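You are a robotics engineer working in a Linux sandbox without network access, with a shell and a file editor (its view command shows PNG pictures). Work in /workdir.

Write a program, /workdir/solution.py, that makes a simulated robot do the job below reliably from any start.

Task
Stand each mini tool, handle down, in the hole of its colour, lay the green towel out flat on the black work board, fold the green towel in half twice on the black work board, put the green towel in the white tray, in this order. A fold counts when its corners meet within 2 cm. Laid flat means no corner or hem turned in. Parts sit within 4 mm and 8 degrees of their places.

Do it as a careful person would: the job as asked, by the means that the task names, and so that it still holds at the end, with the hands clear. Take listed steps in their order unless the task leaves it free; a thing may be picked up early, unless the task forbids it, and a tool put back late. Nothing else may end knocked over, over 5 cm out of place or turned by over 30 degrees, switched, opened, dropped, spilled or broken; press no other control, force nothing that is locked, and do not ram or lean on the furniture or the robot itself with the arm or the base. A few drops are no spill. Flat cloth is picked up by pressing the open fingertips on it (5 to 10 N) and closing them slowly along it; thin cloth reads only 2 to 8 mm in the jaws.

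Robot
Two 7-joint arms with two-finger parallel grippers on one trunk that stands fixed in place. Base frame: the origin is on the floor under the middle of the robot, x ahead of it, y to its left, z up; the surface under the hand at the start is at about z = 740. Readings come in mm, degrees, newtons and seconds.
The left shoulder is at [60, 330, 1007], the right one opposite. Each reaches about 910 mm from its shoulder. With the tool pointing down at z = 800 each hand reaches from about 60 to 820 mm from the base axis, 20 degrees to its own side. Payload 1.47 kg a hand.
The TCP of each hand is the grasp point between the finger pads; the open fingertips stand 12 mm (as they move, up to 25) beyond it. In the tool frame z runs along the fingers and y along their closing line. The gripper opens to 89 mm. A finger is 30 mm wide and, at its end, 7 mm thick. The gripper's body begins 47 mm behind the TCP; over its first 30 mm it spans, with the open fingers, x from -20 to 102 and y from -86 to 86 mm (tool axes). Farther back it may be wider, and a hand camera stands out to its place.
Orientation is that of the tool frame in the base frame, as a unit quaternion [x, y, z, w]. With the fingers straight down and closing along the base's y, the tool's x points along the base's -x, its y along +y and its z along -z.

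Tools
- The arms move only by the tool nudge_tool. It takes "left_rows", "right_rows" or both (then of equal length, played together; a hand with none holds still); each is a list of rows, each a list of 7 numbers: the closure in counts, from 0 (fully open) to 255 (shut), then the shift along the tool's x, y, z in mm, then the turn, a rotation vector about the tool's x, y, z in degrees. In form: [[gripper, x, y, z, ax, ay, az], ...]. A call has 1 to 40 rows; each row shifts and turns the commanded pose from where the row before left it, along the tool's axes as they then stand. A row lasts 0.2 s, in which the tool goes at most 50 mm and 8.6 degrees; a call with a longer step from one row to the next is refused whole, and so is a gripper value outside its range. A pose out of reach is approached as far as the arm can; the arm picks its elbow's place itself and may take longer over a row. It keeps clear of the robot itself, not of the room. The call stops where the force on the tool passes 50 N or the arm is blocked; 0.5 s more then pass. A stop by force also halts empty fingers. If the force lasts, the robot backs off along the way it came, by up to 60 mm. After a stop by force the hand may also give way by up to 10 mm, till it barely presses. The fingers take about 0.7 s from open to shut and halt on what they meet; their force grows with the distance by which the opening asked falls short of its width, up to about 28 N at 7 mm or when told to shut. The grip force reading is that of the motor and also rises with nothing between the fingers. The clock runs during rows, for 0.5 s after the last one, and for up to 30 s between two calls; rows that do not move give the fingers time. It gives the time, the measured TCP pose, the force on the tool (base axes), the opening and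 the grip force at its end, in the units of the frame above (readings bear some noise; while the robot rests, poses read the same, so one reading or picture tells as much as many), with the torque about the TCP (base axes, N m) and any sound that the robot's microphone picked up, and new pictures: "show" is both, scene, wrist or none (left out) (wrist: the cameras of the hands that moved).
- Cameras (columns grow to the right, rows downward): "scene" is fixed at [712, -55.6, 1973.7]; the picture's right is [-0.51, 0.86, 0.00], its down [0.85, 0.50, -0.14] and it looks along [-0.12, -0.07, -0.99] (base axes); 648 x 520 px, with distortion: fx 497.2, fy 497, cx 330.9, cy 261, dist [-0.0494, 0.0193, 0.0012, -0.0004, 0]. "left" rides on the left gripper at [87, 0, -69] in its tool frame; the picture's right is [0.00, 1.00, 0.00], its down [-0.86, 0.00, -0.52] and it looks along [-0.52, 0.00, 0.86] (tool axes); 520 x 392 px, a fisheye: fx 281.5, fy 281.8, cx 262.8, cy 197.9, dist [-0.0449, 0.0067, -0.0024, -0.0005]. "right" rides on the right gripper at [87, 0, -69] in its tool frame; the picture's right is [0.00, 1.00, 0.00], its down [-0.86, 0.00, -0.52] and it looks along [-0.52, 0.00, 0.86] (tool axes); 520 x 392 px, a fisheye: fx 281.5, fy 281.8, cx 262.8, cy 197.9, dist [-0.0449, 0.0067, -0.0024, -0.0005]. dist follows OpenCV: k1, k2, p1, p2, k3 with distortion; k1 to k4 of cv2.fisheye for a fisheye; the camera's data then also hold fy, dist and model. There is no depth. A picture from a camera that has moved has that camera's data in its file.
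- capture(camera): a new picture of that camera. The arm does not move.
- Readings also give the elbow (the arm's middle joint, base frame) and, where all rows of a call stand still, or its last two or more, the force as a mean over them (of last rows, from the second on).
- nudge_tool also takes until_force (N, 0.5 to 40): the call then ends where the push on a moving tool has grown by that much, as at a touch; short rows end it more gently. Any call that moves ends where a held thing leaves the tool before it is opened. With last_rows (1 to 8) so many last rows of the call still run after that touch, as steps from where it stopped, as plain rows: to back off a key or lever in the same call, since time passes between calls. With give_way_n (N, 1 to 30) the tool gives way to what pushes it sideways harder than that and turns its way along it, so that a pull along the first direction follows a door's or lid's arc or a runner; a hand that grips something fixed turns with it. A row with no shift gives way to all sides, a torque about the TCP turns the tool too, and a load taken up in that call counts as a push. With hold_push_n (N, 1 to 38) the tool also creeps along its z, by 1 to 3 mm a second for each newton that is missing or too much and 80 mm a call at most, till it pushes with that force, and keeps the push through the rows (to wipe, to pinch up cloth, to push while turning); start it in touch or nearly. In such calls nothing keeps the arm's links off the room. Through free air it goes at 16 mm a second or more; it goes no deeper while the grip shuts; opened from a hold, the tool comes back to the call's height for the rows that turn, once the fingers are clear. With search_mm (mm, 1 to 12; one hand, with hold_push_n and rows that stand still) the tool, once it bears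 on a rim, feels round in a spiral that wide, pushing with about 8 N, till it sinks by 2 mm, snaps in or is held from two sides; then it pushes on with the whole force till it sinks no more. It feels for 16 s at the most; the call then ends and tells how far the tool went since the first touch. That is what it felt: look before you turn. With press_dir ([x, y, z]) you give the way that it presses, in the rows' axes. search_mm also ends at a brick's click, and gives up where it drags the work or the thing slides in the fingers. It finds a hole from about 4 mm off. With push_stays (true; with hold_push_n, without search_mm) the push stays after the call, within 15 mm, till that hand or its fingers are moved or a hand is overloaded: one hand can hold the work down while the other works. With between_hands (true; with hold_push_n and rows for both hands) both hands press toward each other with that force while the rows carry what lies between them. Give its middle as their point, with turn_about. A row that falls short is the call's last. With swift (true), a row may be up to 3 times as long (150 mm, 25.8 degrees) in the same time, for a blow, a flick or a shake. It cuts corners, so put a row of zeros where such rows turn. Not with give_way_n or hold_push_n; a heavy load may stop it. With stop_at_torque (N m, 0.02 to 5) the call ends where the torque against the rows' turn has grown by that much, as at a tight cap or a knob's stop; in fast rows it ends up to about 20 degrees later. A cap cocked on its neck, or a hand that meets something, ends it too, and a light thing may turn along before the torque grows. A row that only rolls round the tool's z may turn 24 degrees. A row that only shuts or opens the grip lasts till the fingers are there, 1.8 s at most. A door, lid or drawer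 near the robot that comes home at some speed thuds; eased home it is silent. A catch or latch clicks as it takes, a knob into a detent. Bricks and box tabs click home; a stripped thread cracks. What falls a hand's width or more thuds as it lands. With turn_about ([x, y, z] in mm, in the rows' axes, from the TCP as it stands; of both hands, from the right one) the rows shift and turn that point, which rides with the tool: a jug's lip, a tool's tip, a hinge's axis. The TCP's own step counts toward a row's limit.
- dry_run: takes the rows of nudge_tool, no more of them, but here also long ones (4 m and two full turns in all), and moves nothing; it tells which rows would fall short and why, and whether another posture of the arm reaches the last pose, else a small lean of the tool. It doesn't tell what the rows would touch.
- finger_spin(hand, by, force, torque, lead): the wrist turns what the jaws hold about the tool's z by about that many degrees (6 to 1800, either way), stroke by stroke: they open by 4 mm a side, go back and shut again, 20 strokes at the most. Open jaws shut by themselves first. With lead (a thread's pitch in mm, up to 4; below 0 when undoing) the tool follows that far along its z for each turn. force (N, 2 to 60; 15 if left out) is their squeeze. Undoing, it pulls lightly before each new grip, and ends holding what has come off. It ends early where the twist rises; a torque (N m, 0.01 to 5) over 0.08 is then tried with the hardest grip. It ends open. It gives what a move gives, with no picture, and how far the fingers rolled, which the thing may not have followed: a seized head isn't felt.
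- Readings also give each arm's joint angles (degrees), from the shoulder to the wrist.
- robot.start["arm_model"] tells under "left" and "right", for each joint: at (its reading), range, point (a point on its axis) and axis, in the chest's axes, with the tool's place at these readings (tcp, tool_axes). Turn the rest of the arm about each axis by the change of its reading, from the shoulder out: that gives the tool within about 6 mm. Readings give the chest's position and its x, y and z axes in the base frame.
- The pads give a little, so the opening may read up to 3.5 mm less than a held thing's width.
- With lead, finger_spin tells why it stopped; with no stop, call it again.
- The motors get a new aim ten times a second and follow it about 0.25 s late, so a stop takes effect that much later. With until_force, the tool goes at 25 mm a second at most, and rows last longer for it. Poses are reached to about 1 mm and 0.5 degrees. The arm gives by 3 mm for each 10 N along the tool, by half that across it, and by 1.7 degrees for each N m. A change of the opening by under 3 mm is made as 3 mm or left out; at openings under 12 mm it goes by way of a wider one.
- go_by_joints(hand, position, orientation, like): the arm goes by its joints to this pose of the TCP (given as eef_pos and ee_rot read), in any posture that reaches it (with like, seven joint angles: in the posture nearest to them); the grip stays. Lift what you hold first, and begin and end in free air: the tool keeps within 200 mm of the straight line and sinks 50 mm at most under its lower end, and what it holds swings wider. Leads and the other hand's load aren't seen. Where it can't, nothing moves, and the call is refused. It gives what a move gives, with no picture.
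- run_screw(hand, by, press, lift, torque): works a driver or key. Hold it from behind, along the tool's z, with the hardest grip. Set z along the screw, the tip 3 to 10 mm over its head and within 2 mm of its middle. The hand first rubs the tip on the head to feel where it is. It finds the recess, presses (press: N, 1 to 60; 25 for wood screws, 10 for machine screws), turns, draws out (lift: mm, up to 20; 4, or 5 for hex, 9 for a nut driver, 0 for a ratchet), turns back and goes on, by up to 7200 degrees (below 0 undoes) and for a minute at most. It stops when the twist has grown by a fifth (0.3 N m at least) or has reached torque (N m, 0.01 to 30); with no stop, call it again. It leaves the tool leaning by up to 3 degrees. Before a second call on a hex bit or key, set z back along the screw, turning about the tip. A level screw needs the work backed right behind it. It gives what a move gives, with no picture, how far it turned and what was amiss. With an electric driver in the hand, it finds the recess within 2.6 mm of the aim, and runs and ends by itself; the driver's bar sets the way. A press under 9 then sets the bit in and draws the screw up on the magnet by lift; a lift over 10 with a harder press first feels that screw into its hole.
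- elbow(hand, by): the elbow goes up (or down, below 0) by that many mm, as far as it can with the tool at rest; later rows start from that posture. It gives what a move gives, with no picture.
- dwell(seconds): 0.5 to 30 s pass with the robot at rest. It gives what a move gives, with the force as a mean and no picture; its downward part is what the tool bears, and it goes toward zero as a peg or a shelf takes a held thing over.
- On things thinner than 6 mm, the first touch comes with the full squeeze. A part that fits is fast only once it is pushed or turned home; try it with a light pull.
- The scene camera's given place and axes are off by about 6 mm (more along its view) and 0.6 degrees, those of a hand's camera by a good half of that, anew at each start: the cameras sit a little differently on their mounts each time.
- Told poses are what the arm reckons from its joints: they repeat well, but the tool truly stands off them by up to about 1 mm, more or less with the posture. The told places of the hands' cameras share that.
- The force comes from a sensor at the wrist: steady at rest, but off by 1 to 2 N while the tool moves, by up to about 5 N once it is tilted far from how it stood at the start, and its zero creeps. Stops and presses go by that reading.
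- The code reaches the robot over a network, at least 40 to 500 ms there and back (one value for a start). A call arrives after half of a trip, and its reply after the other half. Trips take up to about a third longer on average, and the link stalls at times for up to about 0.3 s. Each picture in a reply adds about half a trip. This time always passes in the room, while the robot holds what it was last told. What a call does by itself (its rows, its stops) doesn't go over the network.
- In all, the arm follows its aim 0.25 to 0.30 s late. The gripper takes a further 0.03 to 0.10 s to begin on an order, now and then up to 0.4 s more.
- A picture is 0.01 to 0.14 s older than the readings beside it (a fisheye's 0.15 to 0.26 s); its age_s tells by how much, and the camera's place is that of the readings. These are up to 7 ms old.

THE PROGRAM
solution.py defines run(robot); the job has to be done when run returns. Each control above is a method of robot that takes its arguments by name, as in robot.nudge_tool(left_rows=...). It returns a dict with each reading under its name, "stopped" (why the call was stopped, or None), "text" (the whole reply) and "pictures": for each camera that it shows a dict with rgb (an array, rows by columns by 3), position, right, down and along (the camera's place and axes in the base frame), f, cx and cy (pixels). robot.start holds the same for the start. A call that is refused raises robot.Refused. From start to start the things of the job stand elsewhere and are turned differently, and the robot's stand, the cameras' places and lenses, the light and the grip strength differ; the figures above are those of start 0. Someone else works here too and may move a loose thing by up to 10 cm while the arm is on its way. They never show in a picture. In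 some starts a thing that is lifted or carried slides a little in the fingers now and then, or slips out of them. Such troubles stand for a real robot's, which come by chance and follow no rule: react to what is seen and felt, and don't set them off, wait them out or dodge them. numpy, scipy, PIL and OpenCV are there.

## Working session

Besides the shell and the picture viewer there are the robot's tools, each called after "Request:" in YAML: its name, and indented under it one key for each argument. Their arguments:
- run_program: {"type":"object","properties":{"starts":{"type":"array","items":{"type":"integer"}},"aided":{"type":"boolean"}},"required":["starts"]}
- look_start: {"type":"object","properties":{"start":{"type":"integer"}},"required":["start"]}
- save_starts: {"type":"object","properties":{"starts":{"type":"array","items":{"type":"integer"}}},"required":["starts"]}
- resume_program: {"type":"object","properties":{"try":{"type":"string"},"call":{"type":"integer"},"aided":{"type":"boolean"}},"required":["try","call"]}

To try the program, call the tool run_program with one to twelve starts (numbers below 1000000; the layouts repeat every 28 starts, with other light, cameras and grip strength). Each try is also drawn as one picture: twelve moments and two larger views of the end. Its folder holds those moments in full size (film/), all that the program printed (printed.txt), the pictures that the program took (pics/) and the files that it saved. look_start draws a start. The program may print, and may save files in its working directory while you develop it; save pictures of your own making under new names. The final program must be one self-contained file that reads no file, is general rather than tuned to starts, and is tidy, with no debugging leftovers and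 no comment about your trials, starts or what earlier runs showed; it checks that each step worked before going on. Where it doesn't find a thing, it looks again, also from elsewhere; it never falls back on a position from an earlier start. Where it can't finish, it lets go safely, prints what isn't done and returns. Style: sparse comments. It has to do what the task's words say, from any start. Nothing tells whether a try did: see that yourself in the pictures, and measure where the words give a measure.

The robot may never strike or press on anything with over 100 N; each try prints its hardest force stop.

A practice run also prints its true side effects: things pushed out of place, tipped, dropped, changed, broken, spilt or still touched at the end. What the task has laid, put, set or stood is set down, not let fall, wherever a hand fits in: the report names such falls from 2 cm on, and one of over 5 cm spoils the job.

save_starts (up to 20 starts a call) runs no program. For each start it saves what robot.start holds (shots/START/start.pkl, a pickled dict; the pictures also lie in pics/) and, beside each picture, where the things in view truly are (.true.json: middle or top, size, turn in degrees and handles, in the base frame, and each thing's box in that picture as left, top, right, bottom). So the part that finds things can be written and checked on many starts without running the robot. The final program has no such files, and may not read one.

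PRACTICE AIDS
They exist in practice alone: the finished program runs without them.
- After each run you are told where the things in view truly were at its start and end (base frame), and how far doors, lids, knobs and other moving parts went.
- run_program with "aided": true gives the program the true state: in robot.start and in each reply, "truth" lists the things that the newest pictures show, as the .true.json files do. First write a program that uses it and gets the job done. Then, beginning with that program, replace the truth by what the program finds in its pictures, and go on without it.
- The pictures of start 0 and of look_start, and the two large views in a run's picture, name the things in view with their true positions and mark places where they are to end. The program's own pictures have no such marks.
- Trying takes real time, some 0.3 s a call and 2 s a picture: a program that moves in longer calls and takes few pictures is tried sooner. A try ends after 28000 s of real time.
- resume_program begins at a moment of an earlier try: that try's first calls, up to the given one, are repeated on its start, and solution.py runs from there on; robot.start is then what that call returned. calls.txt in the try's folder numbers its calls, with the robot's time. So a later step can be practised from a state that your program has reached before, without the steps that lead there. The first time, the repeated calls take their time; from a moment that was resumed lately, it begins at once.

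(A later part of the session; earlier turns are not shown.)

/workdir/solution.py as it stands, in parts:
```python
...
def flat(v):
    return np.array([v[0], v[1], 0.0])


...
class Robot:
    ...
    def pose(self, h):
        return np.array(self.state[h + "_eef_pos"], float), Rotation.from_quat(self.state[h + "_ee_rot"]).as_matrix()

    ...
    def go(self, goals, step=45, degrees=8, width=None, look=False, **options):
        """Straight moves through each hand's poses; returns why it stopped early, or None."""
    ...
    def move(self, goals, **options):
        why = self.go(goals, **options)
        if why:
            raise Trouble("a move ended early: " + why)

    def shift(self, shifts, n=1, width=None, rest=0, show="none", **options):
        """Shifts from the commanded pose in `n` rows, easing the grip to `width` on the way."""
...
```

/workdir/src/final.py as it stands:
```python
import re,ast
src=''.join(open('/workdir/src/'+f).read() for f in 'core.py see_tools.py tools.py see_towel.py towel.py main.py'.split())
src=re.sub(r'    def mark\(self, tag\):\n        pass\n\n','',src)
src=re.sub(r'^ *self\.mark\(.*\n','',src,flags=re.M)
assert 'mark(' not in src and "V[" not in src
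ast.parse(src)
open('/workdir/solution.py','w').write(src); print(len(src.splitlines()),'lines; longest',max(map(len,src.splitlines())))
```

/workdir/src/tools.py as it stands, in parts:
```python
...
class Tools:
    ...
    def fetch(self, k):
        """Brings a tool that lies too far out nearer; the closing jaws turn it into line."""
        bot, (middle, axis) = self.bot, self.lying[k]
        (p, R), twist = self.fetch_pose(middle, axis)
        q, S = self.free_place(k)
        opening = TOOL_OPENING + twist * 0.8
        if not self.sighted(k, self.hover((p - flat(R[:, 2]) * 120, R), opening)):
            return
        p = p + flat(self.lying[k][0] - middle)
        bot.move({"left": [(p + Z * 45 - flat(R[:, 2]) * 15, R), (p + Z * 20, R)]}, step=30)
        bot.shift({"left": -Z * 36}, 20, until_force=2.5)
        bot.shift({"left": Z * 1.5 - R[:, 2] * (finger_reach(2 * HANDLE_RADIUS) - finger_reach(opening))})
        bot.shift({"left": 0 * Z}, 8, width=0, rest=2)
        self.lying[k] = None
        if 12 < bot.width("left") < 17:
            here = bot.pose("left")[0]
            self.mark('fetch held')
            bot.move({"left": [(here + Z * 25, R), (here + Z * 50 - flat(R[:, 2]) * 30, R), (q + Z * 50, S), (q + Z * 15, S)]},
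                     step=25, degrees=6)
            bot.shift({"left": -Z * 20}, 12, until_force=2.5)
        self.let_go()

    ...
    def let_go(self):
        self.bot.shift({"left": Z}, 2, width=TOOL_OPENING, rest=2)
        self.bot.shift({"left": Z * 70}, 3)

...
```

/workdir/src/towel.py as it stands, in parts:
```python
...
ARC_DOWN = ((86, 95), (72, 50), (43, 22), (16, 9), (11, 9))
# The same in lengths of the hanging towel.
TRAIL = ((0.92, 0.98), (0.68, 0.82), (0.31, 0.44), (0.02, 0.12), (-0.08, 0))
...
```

```bash
cd /workdir; cat src/see_towel.py src/towel.py | tail -n +331
```

```text
                self.mark('CHK %.0f %.0f' % ((near + far) @ u, (far - near) @ v))
                if abs((near + far) @ u) > 16 or abs((far - near) @ v + 3) > 11:
                    self.pinch_bias[h] += np.clip((near + far) @ u / 8, -4, 4)
                    return False
        return True

    def first_fold(self):
        """Lifts the towel by its middle line, sweeps the hanging halves until they trail, and lays them down."""
        bot = self.bot
        self.within_reach()
        spots = {h: (tip, frame(-SIDES[h] * self.seen.v)) for h, tip in self.pinch_spots().items()}
        self.pinch(spots)
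        bot.move({h: [tip_pose(tip + Z * 100, R)] for h, (tip, R) in spots.items()}, step=20, look=True)
        self.mark('half')
        if min(bot.width(h) for h in HANDS) < 1 or not self.hangs_even():
            raise Trouble("the pinch isn't on the towel's middle line")
        bot.move({h: [tip_pose(tip + Z * 205 - X * 70, R)] for h, (tip, R) in spots.items()}, step=20)
        span, paths = norm(spots["left"][0] - spots["right"][0]), {}
        for h in HANDS:
            end, R = np.array([self.board_edge + 210, self.lane - 5 + SIDES[h] * span / 2, BOARD + 1]), frame(-SIDES[h] * Y)
            S = self.leaning(h, [end + X * 22 + Z * 90], R, X)
            paths[h] = [tip_pose(end - X * back + Z * up, S if back < 200 else R) for back, up in SWEEP]
        bot.move({h: path[:1] + path[:1] * 3 for h, path in paths.items()}, step=22)
        bot.move({h: path[1:] + path[-1:] * 3 for h, path in paths.items()}, step=18)
        self.mark('laid')
        bot.shift(dict.fromkeys(HANDS, X * 8), 2, width=32)
        bot.move({h: [(bot.pose(h)[0] + shift, bot.pose(h)[1]) for shift in ([22, 0, 10], [14, 0, 60])] for h in HANDS}, step=18)
        self.clear_left()
        self.look(np.array([self.board_edge + 125, self.lane, BOARD]), 330)

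    def is_folded(self, size):
        """Whether the outline is that of the towel folded to `size`, with no layer standing out."""
        seen = self.seen
        sides = sorted((seen.lengths, seen.widths), key=np.mean)
        return (all(-30 < side.min() - wanted and side.max() - wanted < 24 for side, wanted in zip(sides, sorted(size)))
                and 0.85 < seen.area / size.prod() < 1.17)

    def twist(self, spot, moves, z=BOARD + 3):
        """Presses the right hand's open fingers on the folded towel, then shifts and turns it."""
        bot, rows = self.bot, []
        R = frame(X if sum(spin for _, spin in moves) > 30 else Y)
        pose = tip_pose(at_height(spot, z), R, FULL_OPEN)
        bot.move({"right": [(pose[0] + Z * 90, R)]}, width={"right": FULL_OPEN})
        self.touch({"right": pose}, FULL_OPEN, 5)
        for shift, spin in moves:
            n = max(2, math.ceil(norm(flat(shift)) / 10), math.ceil(abs(spin) / 6))
            for _ in range(n):
                rows.append(bot.row(FULL_OPEN, R.T @ flat(shift) / n, (0, 0, -spin / n)))
                R = turn(Z, spin / n) @ R
        for first in range(0, len(rows), 39):
            bot.play({"right": rows[first:first + 39] + [bot.row(FULL_OPEN)]}, hold_push_n=5)
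        bot.shift({"right": Z * 90}, 3)

    def to_edge(self, spin, insets, y, over, tolerance):
        """Turns the towel lengthwise, by `spin`, and slides its near side `over` the board's edge, its left side to `y`.
        Returns the points of that side which lie `insets` from its left end."""
        seen = self.seen
        width, depth = sorted((seen.widths.mean(), seen.lengths.mean()))
        goal = np.array([self.board_edge + depth / 2 - over, y - width / 2, BOARD])
        if seen.lengths.mean() < seen.widths.mean():
            pivot = np.array([self.board_edge + math.hypot(depth, width) / 2, self.lane, BOARD])
            self.twist(seen.centre, [(pivot - seen.centre, 0), (0 * Z, spin - heading(seen.u)), (goal - pivot, 0)])
        elif norm(flat(goal - seen.centre)) > 15:
            self.twist(seen.centre, [(goal - seen.centre, -heading(seen.u))])
        for _ in range(5):
            seen = self.look(goal, 300)
            if norm(flat(seen.centre - goal)) > 35 or seen.lengths.mean() < seen.widths.mean():
                raise Trouble("the towel didn't slide along")
            edge = find_board_edge(self.bot.pictures["right"], seen.centre[1])
            if edge is None or abs(edge - self.board_edge) > 8:
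                edge = self.board_edge
            spots = [seen.edge(seen.corners[0] - seen.v * inset + seen.u * 50, -seen.u) for inset in insets]
            excess = np.array([edge - over - spot[0] for spot in spots])
            self.mark('overhang %s edge %.1f' % (over - excess, edge))
            if abs(excess).max() < tolerance and abs(heading(seen.u)) < 6:
                self.board_edge = edge
                return spots
            spin = -heading(np.cross(spots[0] - spots[-1], Z) if len(spots) > 1 else seen.u)
            shift = X * (excess.mean() + np.clip(excess.mean(), -2, 2))
            self.twist(np.mean(spots, axis=0) + X * 80, [(shift, spin)])
        raise Trouble("the towel doesn't stay at the board's edge")

    def edge_pinch(self, spots):
        """Grips both layers at the overhang: one finger pins them, the other takes their edges from below the board's top."""
        bot, height, wide = self.bot, BOARD + 2.4, 45
        pins = {h: at_height(spot + X * 34, height) for h, spot in spots.items()}
        narrow = max(pin[0] for pin in pins.values()) - self.board_edge + 3.5

        def tilt(opening):
            return math.degrees(math.asin((height - BOARD + 7.2) / (opening + 7)))

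        poses = {h: pin_pose(pin, tilt(wide), wide) for h, pin in pins.items()}
        self.bring(poses, wide)
        self.touch(poses, wide, 7)
        stages = ([(tilt(w), w) for w in np.linspace(wide, narrow, 8)], [(t, narrow) for t in np.linspace(tilt(narrow), 2, 7)],
                  [(2, w) for w in (*np.linspace(narrow, 10, 4), 0)])
        for stage in stages:
            rows = {}
            for h, pin in pins.items():
                poses = [pin_pose(pin, *step) for step in stage]
                rows[h] = [bot.row(w, R.T @ (q - p), np.degrees(rotvec(R.T @ S)))
                           for (p, R), (q, S), (_, w) in zip(poses, poses[1:], stage[1:])] + [bot.row(stage[-1][1])] * 3
                bot.asked[h] = stage[-1][1]
            bot.play(rows, hold_push_n=7)
        self.mark('shut')
        bot.shift(dict.fromkeys(pins, Z * 30), 3, rest=3)
        self.mark('up')
        if not all(2 < bot.width(h) < 4.5 for h in pins) or np.ptp([bot.pose(h)[0][2] for h in pins]) > 4.5:
            raise Trouble("the pinch doesn't hold both layers of the hem")

    def far_hem(self, expected):
        """The points of the lying far hem that the hands belong on, from their pictures."""
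        far = {}
        for h, point in expected.items():
            seen = find_towel(self.bot.pictures[h], point - X * 15, 60)
            if not seen:
                return expected
            corner = seen.points[np.argmax(seen.points @ (X + Y * SIDES[h]))]
            far[h] = at_height(seen.edge(corner - Y * SIDES[h] * HEM_INSETS[h] - X * 30, X), BOARD)
        self.mark('far %s' % list(far.values()))
        return far if max(norm(far[h] - expected[h]) for h in HANDS) < 40 else expected

    def carry_hem(self, far, span, path):
        """Carries the held hem along `path` toward the far hem; returns the direction."""
        v = unit(far["left"] - far["right"])
        u, R, goals = np.cross(v, Z), frame(-v), {}
        for h, across in zip(HANDS, (0, span)):
            end = far["left"] - v * (across + 2)
            S = self.leaning(h, [end + u * 15 + Z * 50], R, X)
            goals[h] = [tip_pose(end - u * back + Z * up, R if up > 60 else S) for back, up in path]
        self.bot.move(goals, step=7, look=True)
        return u

    def lying_length(self, u):
        """From the fold to the far hem, between the hands."""
        cam = self.bot.pictures["left"]
        line = at_height(self.bot.pose("left")[0], BOARD + 3) + u * np.arange(-170, 70)[:, None, None]
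        cloth = cam.sample(line + np.cross(u, Z) * np.arange(72, 79)[:, None], green(cam.rgb))
        return int((np.median(cloth, axis=1) > 1).sum())

    def second_fold(self):
        """Takes the near hem's two layers in both hands and lays them on the far hem."""
        bot, R = self.bot, frame(-Y)
        insets = (HEM_INSETS["left"], TOWEL[0] / 2 - HEM_INSETS["right"])
        self.edge_pinch(dict(zip(HANDS, self.to_edge(-90, insets, self.block.holes[:, 1].min() - 62, 13, 2.5))))
        tips = {h: np.array([self.board_edge - 110, bot.pose(h)[0][1] + SIDES[h], BOARD]) for h in HANDS}
        span, way_back = norm(tips["left"] - tips["right"]), [(105, 35), (0, 25)]
        for _ in range(3):
            bot.move({h: [tip_pose(tip + [x, 0, z], R) for x, z in way_back] for h, tip in tips.items()}, step=16)
            far = {h: tip + X * 272 for h, tip in tips.items()}
            self.carry_hem(far, span, ARC_UP)
            far = self.far_hem(far)
            u = self.carry_hem(far, span, ARC_DOWN)
            self.mark('laid B%d' % self.lying_length(u))
            if self.lying_length(u) > TOWEL[1] / 2:
                break
            way_back = [(205, 75), (105, 90), (0, 25)]
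        bot.shift(dict.fromkeys(HANDS, u * 22), 4, width=40, rest=2)
        bot.shift(dict.fromkeys(HANDS, Z * 70 - u * 8), 6)
        bot.shift({"right": Z * 30 - Y * 90}, 2)
        self.clear_left()
        self.look((far["left"] + far["right"]) / 2 - u * 75, 300, BOARD + 4)

    def scoop(self, spot):
        """Sets the right hand's lower finger as a ramp at the board's edge, slides the towel onto it and grips all layers."""
        bot, tilt, opening = self.bot, 52, 34
        lip = np.array([self.board_edge - 12, spot[1], BOARD + 6])
        bot.fly("right", scoop_pose(at_height(lip + X * 40, CRUISE - 25), 15, opening), width=opening, look=False)
        bot.move({"right": [scoop_pose(lip + Z * up, tilt, opening) for up in (50, 0)]}, step=30)
        for way in (-Z, X):
            bot.shift({"right": way * 18}, 14, until_force=2.5)
            lip += way * (way @ (bot.pose("right")[0] - scoop_pose(lip, tilt, opening)[0]) - 0.7)
            bot.move({"right": [scoop_pose(lip, tilt, opening)]})
        self.mark('lip %.1f %.1f' % (lip[0] - self.board_edge, lip[2] - BOARD))
        if not -7 < lip[2] - BOARD < 1 or abs(lip[0] - self.board_edge) > 5:
            raise Trouble("the finger didn't find the board's edge")
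        tip = spot + X * 125 + Y * 15
        R = self.leaning("left", [tip + Z * 120], frame(-Y), -Y, most=30)
        if R is None:
            raise Trouble("the towel is out of reach")
        poses = {"left": tip_pose(at_height(tip, BOARD + 4), R)}
        self.bring(poses, 8)
        self.drag(poses, {"left": X * (lip[0] - spot[0] - 24)})
        self.mark('pushed')
        self.clear_left()
        bot.move({"right": [scoop_pose(lip + X * ahead + Z * 10, tilt, opening) for ahead in (0, 12)]}, step=4)
        bot.shift({"right": 0 * Z}, 4, width=0, rest=3)
        self.mark('shut')
        if not 3.8 < bot.width("right") < 6.5:
            self.slip_out(X)
            raise Trouble("the grip doesn't hold all four layers")

    def slip_out(self, u):
        """Lifts the upper finger and draws the lower one out from under the towel."""
        bot, R = self.bot, self.bot.pose("right")[1]
        bot.shift({"right": R[:, 1] * 11}, 4, width=26, rest=1)
        bot.shift({"right": -u * 22}, 5)
        bot.shift({"right": -R[:, 2] * 90}, 8)

    def into_tray(self):
        """Lifts the folded towel by its open side and trails it into the tray, far end first."""
        bot, inset = self.bot, 50
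        spot = self.to_edge(90, [inset], np.clip(-90, self.lane + 40, self.lane + 110), -9, 7)[0]
        self.mark('ready')
        hang = self.seen.lengths.mean() - 14
        self.find_tray()
        self.scoop(spot)
        start = np.array([self.board_edge, spot[1], BOARD])
        way = [scoop_pose(start + X * 45 + Z * 100, 25, 5), scoop_pose(start + X * hang + Z * (hang + 45), 10, 5)]
        for _ in range(3):
            centre, u = self.tray
            end = at_height(centre, TRAY_FLOOR + 8) - u * (hang / 2 - 38) + np.cross(Z, u) * (TOWEL[1] / 4 - inset)
            top = end + u * hang + Z * (hang + 35)
            lean = next((t for t in range(6, 40, 3) if bot.posture("right", scoop_pose(top, t, 5, u)) is not None), 40)
            bot.move({"right": way + [scoop_pose(top, lean, 5, u)]}, step=20, look=True)
            tray, way = find_tray(bot.pictures["right"], centre, 260), []
            self.mark('up %s' % (tray and (tray[0] - centre)[:2],))
            if not tray or norm(tray[0] - centre) < 15:
                break
            self.tray = tray
        bot.move({"right": [scoop_pose(end + u * a * hang + Z * b * hang, lean if b > 0.6 else 25, 5, u)
                            for a, b in TRAIL]}, step=14)
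        self.slip_out(u)
        self.look(centre, 330, TRAY_FLOOR + 5)
        self.settle()

    def settle(self):
        """Draws the towel off the tray's wall if it leans there."""
        for _ in range(3):
            self.tray = find_tray(self.bot.pictures["right"], self.tray[0], 260) or self.tray
            centre, u = self.tray
            offsets = (self.seen.points - centre) @ np.column_stack([u, np.cross(Z, u)])
            self.mark('room %s' % (TRAY_HALF - abs(offsets).max(0)))
            if (abs(offsets) < TRAY_HALF - 4).all():
                return
            if (abs(offsets.mean(0)) > TRAY_HALF - 60).any():
                break
            self.twist(self.seen.centre, [(centre - self.seen.centre, heading(u) - heading(self.seen.u))], TRAY_FLOOR + 6)
            self.look(centre, 330, TRAY_FLOOR + 5)
        raise Trouble("the towel doesn't lie inside the tray")

    def let_go(self):
        """Lowers what the hands hold, opens them and takes them up."""
        bot = self.bot
        shut = [h for h in HANDS if bot.asked[h] == 0]
        if shut:
            drop = min(bot.pose(h)[0][2] for h in shut) - BOARD - 32
            bot.shift(dict.fromkeys(shut, -Z * drop), int(np.clip(drop / 5, 1, 40)), until_force=5)
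            bot.shift(dict.fromkeys(shut, Z), 3, width=45, rest=2)
        low = [h for h in HANDS if bot.pose(h)[0][2] < BOARD + 110]
        if low:
            bot.shift(dict.fromkeys(low, Z * 90), 4)
        self.clear_left()

    def fold(self):
        def flatten():
            self.let_go()
            self.look()
            self.spread(wholly_on_board=False)

        attempt(self.first_fold, 4, flatten)
        if not self.is_folded(TOWEL / [2, 1]):
            raise Trouble("the first fold is uneven")
        attempt(self.second_fold, 4, lambda: self.back_off(TOWEL / [2, 1]))
        if not self.is_folded(TOWEL / 2):
            raise Trouble("the second fold is uneven")

    def put_away(self):
        attempt(self.into_tray, 4, lambda: self.back_off(TOWEL / 2))
        if not self.is_folded(TOWEL / 2):
            raise Trouble("the towel has come unfolded in the tray")

    def back_off(self, size):
        """Lets go after a failed try and checks that the towel is fit for another."""
        self.let_go()
        self.look()
        if not self.is_folded(size) or self.seen.centre[1] < self.tray[0][1] + TRAY_HALF[1]:
            raise Trouble("the towel no longer lies folded on the board")
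```

```bash
cd /workdir/src; python3 - <<'E'
s=open('tools.py').read()
old=s[s.index('''            bot.move({"left": [(here + Z * 25, R)'''):s.index('''        self.let_go()

    def fly_over''')]
s=s.replace(old,'''            way = [(here + Z * 25, R), (here + Z * 50 - flat(R[:, 2]) * 30, R), (q + Z * 50, S), (q + Z * 15, S)]
            bot.go({"left": way}, step=25, degrees=6)
            drop = bot.pose("left")[0][2] - q[2] + 5
            bot.shift({"left": -Z * drop}, max(1, math.ceil(drop / 2)), until_force=2.5)
''')
open('tools.py','w').write(s)
s=open('towel.py').read()
s=s.replace("# The same in lengths of the hanging towel.","# The fingertip path into the tray, in lengths of the hanging towel.")
open('towel.py','w').write(s)
E
sed -n '/def grasp_pose/,/def let_go/p' tools.py; python3 final.py; cp ../solution.py ../final_v3.py
```

```text
    def grasp_pose(self, middle, axis):
        """Fingertips down beside the handle, leaning about it as little as the reach allows; None if it is too far."""
        spot = grip_spot(middle, axis)
        outward = np.sign(np.cross(axis, -Z) @ (spot - self.bot.arms["left"].shoulder))
        for lean in range(0, 20, 2):
            R = turn(axis, lean * outward) @ frame(axis, axis * -0.05 - Z)
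            lowest = (TOOL_OPENING / 2 + 5) * math.sin(math.radians(lean)) + 0.8
            p = spot - R[:, 2] * (finger_reach(TOOL_OPENING) + (HANDLE_RADIUS - lowest) / R[2, 2])
            if self.bot.posture("left", (p + Z * 80, R)) is not None:
                return p, R
        return None

    def slant_pose(self, spot, toward):
        """Fingers that slant `toward` a spot with their lower edge on it; None if out of reach or not clear."""
        R = frame(toward) @ turn(Y, SLANT)
        p = at_height(spot, BOARD + 1) - R @ [-15, 0, finger_reach(2 * HANDLE_RADIUS)]
        for k, height in itertools.product(self.standing, range(-40, 110, 10)):
            x, y, z = R.T @ (self.block.holes[k] + Z * height - p)
            if -50 < x < 120 and abs(y) < 100 and z < -35:
                return None
        return None if self.bot.posture("left", (p + Z * 30, R)) is None else (p, R)

    def fetch_pose(self, middle, axis):
        """Slanting fingers, turned across the handle as little as the reach allows, and that turn."""
        spot = grip_spot(middle, axis)
        outward = spot - self.bot.arms["left"].shoulder
        for line, twist in itertools.product((axis, -axis), range(0, 60, 10)):
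            pose = self.slant_pose(spot, turn(Z, twist * np.sign(np.cross(line, outward)[2])) @ line)
            if pose:
                return pose, twist
        raise Trouble("a tool is out of reach")

    def free_place(self, k):
        """The pose that lays a fetched tool down where it, or one that now stands, has lain."""
        places = [place for j, place in self.places.items() if j == k or j in self.standing]
        for middle, axis in sorted(places, key=lambda place: place[0][0]):
            pose = self.slant_pose(grip_spot(middle, axis), axis * -np.sign(axis @ self.side()))
            if pose:
                return pose
        raise Trouble("there is no room to bring a tool nearer")

    def fetch(self, k):
        """Brings a tool that lies too far out nearer; the closing jaws turn it into line."""
        bot, (middle, axis) = self.bot, self.lying[k]
        (p, R), twist = self.fetch_pose(middle, axis)
        q, S = self.free_place(k)
        opening = TOOL_OPENING + twist * 0.8
        if not self.sighted(k, self.hover((p - flat(R[:, 2]) * 120, R), opening)):
            return
        p = p + flat(self.lying[k][0] - middle)
        bot.move({"left": [(p + Z * 45 - flat(R[:, 2]) * 15, R), (p + Z * 20, R)]}, step=30)
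        bot.shift({"left": -Z * 36}, 20, until_force=2.5)
        bot.shift({"left": Z * 1.5 - R[:, 2] * (finger_reach(2 * HANDLE_RADIUS) - finger_reach(opening))})
        bot.shift({"left": 0 * Z}, 8, width=0, rest=2)
        self.lying[k] = None
        if 12 < bot.width("left") < 17:
            here = bot.pose("left")[0]
            self.mark('fetch held')
            way = [(here + Z * 25, R), (here + Z * 50 - flat(R[:, 2]) * 30, R), (q + Z * 50, S), (q + Z * 15, S)]
            bot.go({"left": way}, step=25, degrees=6)
            drop = bot.pose("left")[0][2] - q[2] + 5
            bot.shift({"left": -Z * drop}, max(1, math.ceil(drop / 2)), until_force=2.5)
        self.let_go()

    def fly_over(self, p, R):
        """Goes to cruising height over `p`, or as near to that as the arm reaches."""
        high = at_height(p, CRUISE)
        while self.bot.posture("left", (high, R)) is None and high[0] > 300:
            high = high - X * 25
        self.bot.fly("left", (high, R), look=False)

    def hover(self, pose, opening=TOOL_OPENING):
        """Brings the hand over a lying tool, clear of those that stand, and looks."""
        bot, (p, R) = self.bot, pose
        goal = (p + Z * 80 - flat(R[:, 0]) * 22, R)
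        trace, miss = bot.arms["left"].follow(bot.joints("left"), [goal])
        beside = [self.side() @ (point - self.block.centre) > 62 for point in
                  (goal[0], goal[0] + R @ CAMERA, bot.pose("left")[0])]
        if miss > 1 or abs(trace[-1] - bot.posture("left", goal)).max() > 50 or not all(beside):
            here, S = bot.pose("left")
            if here[2] < 940:
                bot.go({"left": [(at_height(here, 950), S)]})
            self.fly_over(*goal)
            bot.move({"left": [(at_height(goal[0], 900), R)]})
        bot.move({"left": [goal]}, width={"left": opening}, look=True)
        return bot.pictures["left"]

    def side(self):
        """Across the block, toward the left arm's side."""
        across = self.block.R[:, 1]
        return across * np.sign(across @ (self.bot.arms["left"].shoulder - self.block.centre + Y * 600))

    def sighted(self, k, cam):
        """Looks for the tool anew; True if it still lies where it was seen before."""
        middle, axis = self.lying[k]
        self.lying[k] = found = self.locate(cam, k, middle, 150)
        if not found or norm(found[0] - middle) > 15 or abs(found[1] @ axis) < 0.96:
            return False
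        self.lying[k] = found[0], found[1] * np.sign(found[1] @ axis)
        return True

    def approach(self, k):
        """Brings the hand over tool `k`; returns its handle's middle, its axis and the pose that grips it."""
        for _ in range(6):
            self.lying[k] = self.lying[k] or self.search(k)
            pose = self.grasp_pose(*self.lying[k])
            if not pose:
                self.fetch(k)
            elif self.sighted(k, self.hover(pose)):
                pose = self.grasp_pose(*self.lying[k])
                if pose:
                    return *self.lying[k], pose
        raise Trouble("a tool can't be made out")

    def pick(self, k):
        """Grips tool `k`; returns its handle's end and its axis in the hand's frame."""
        bot = self.bot
        middle, axis, (p, R) = self.approach(k)
        bot.move({"left": [(p + Z * 50, R), (p + Z * 28, R)]}, step=30)
        steps = (5, 5, 5, 4, 3, 2, *[1.2] * 16, -0.7)
        rows = [bot.row(TOOL_OPENING, R.T @ -Z * step) for step in steps] + [bot.row(14), bot.row(0), bot.row(0)]
        bot.play({"left": rows}, "wrist", until_force=2.5, last_rows=4)
        bot.asked["left"] = 0
        q, S = bot.pose("left")
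        middle = middle + Z * (q[2] - p[2]) * (q[2] < p[2] - 5)
        askew = k not in self.regripped and not handle_in_place(bot.pictures["left"], middle, axis)
        if askew:
            self.regripped.add(k)
        if askew or not 12 < bot.width("left") < 17 or q[2] > p[2] + 6:
            self.let_go()
            raise Trouble("the grasp missed")
        self.homes.setdefault(k, (q, S))
        self.lying[k] = None
        grip = Z * (middle[2] - q[2]) / S[2, 2]
        along = unit(S.T @ axis * [1, 0, 1])
        return grip - along * ((q + S @ grip - middle) @ axis + HANDLE_LENGTH / 2), along

    def let_go(self):
1476 lines; longest 129
```

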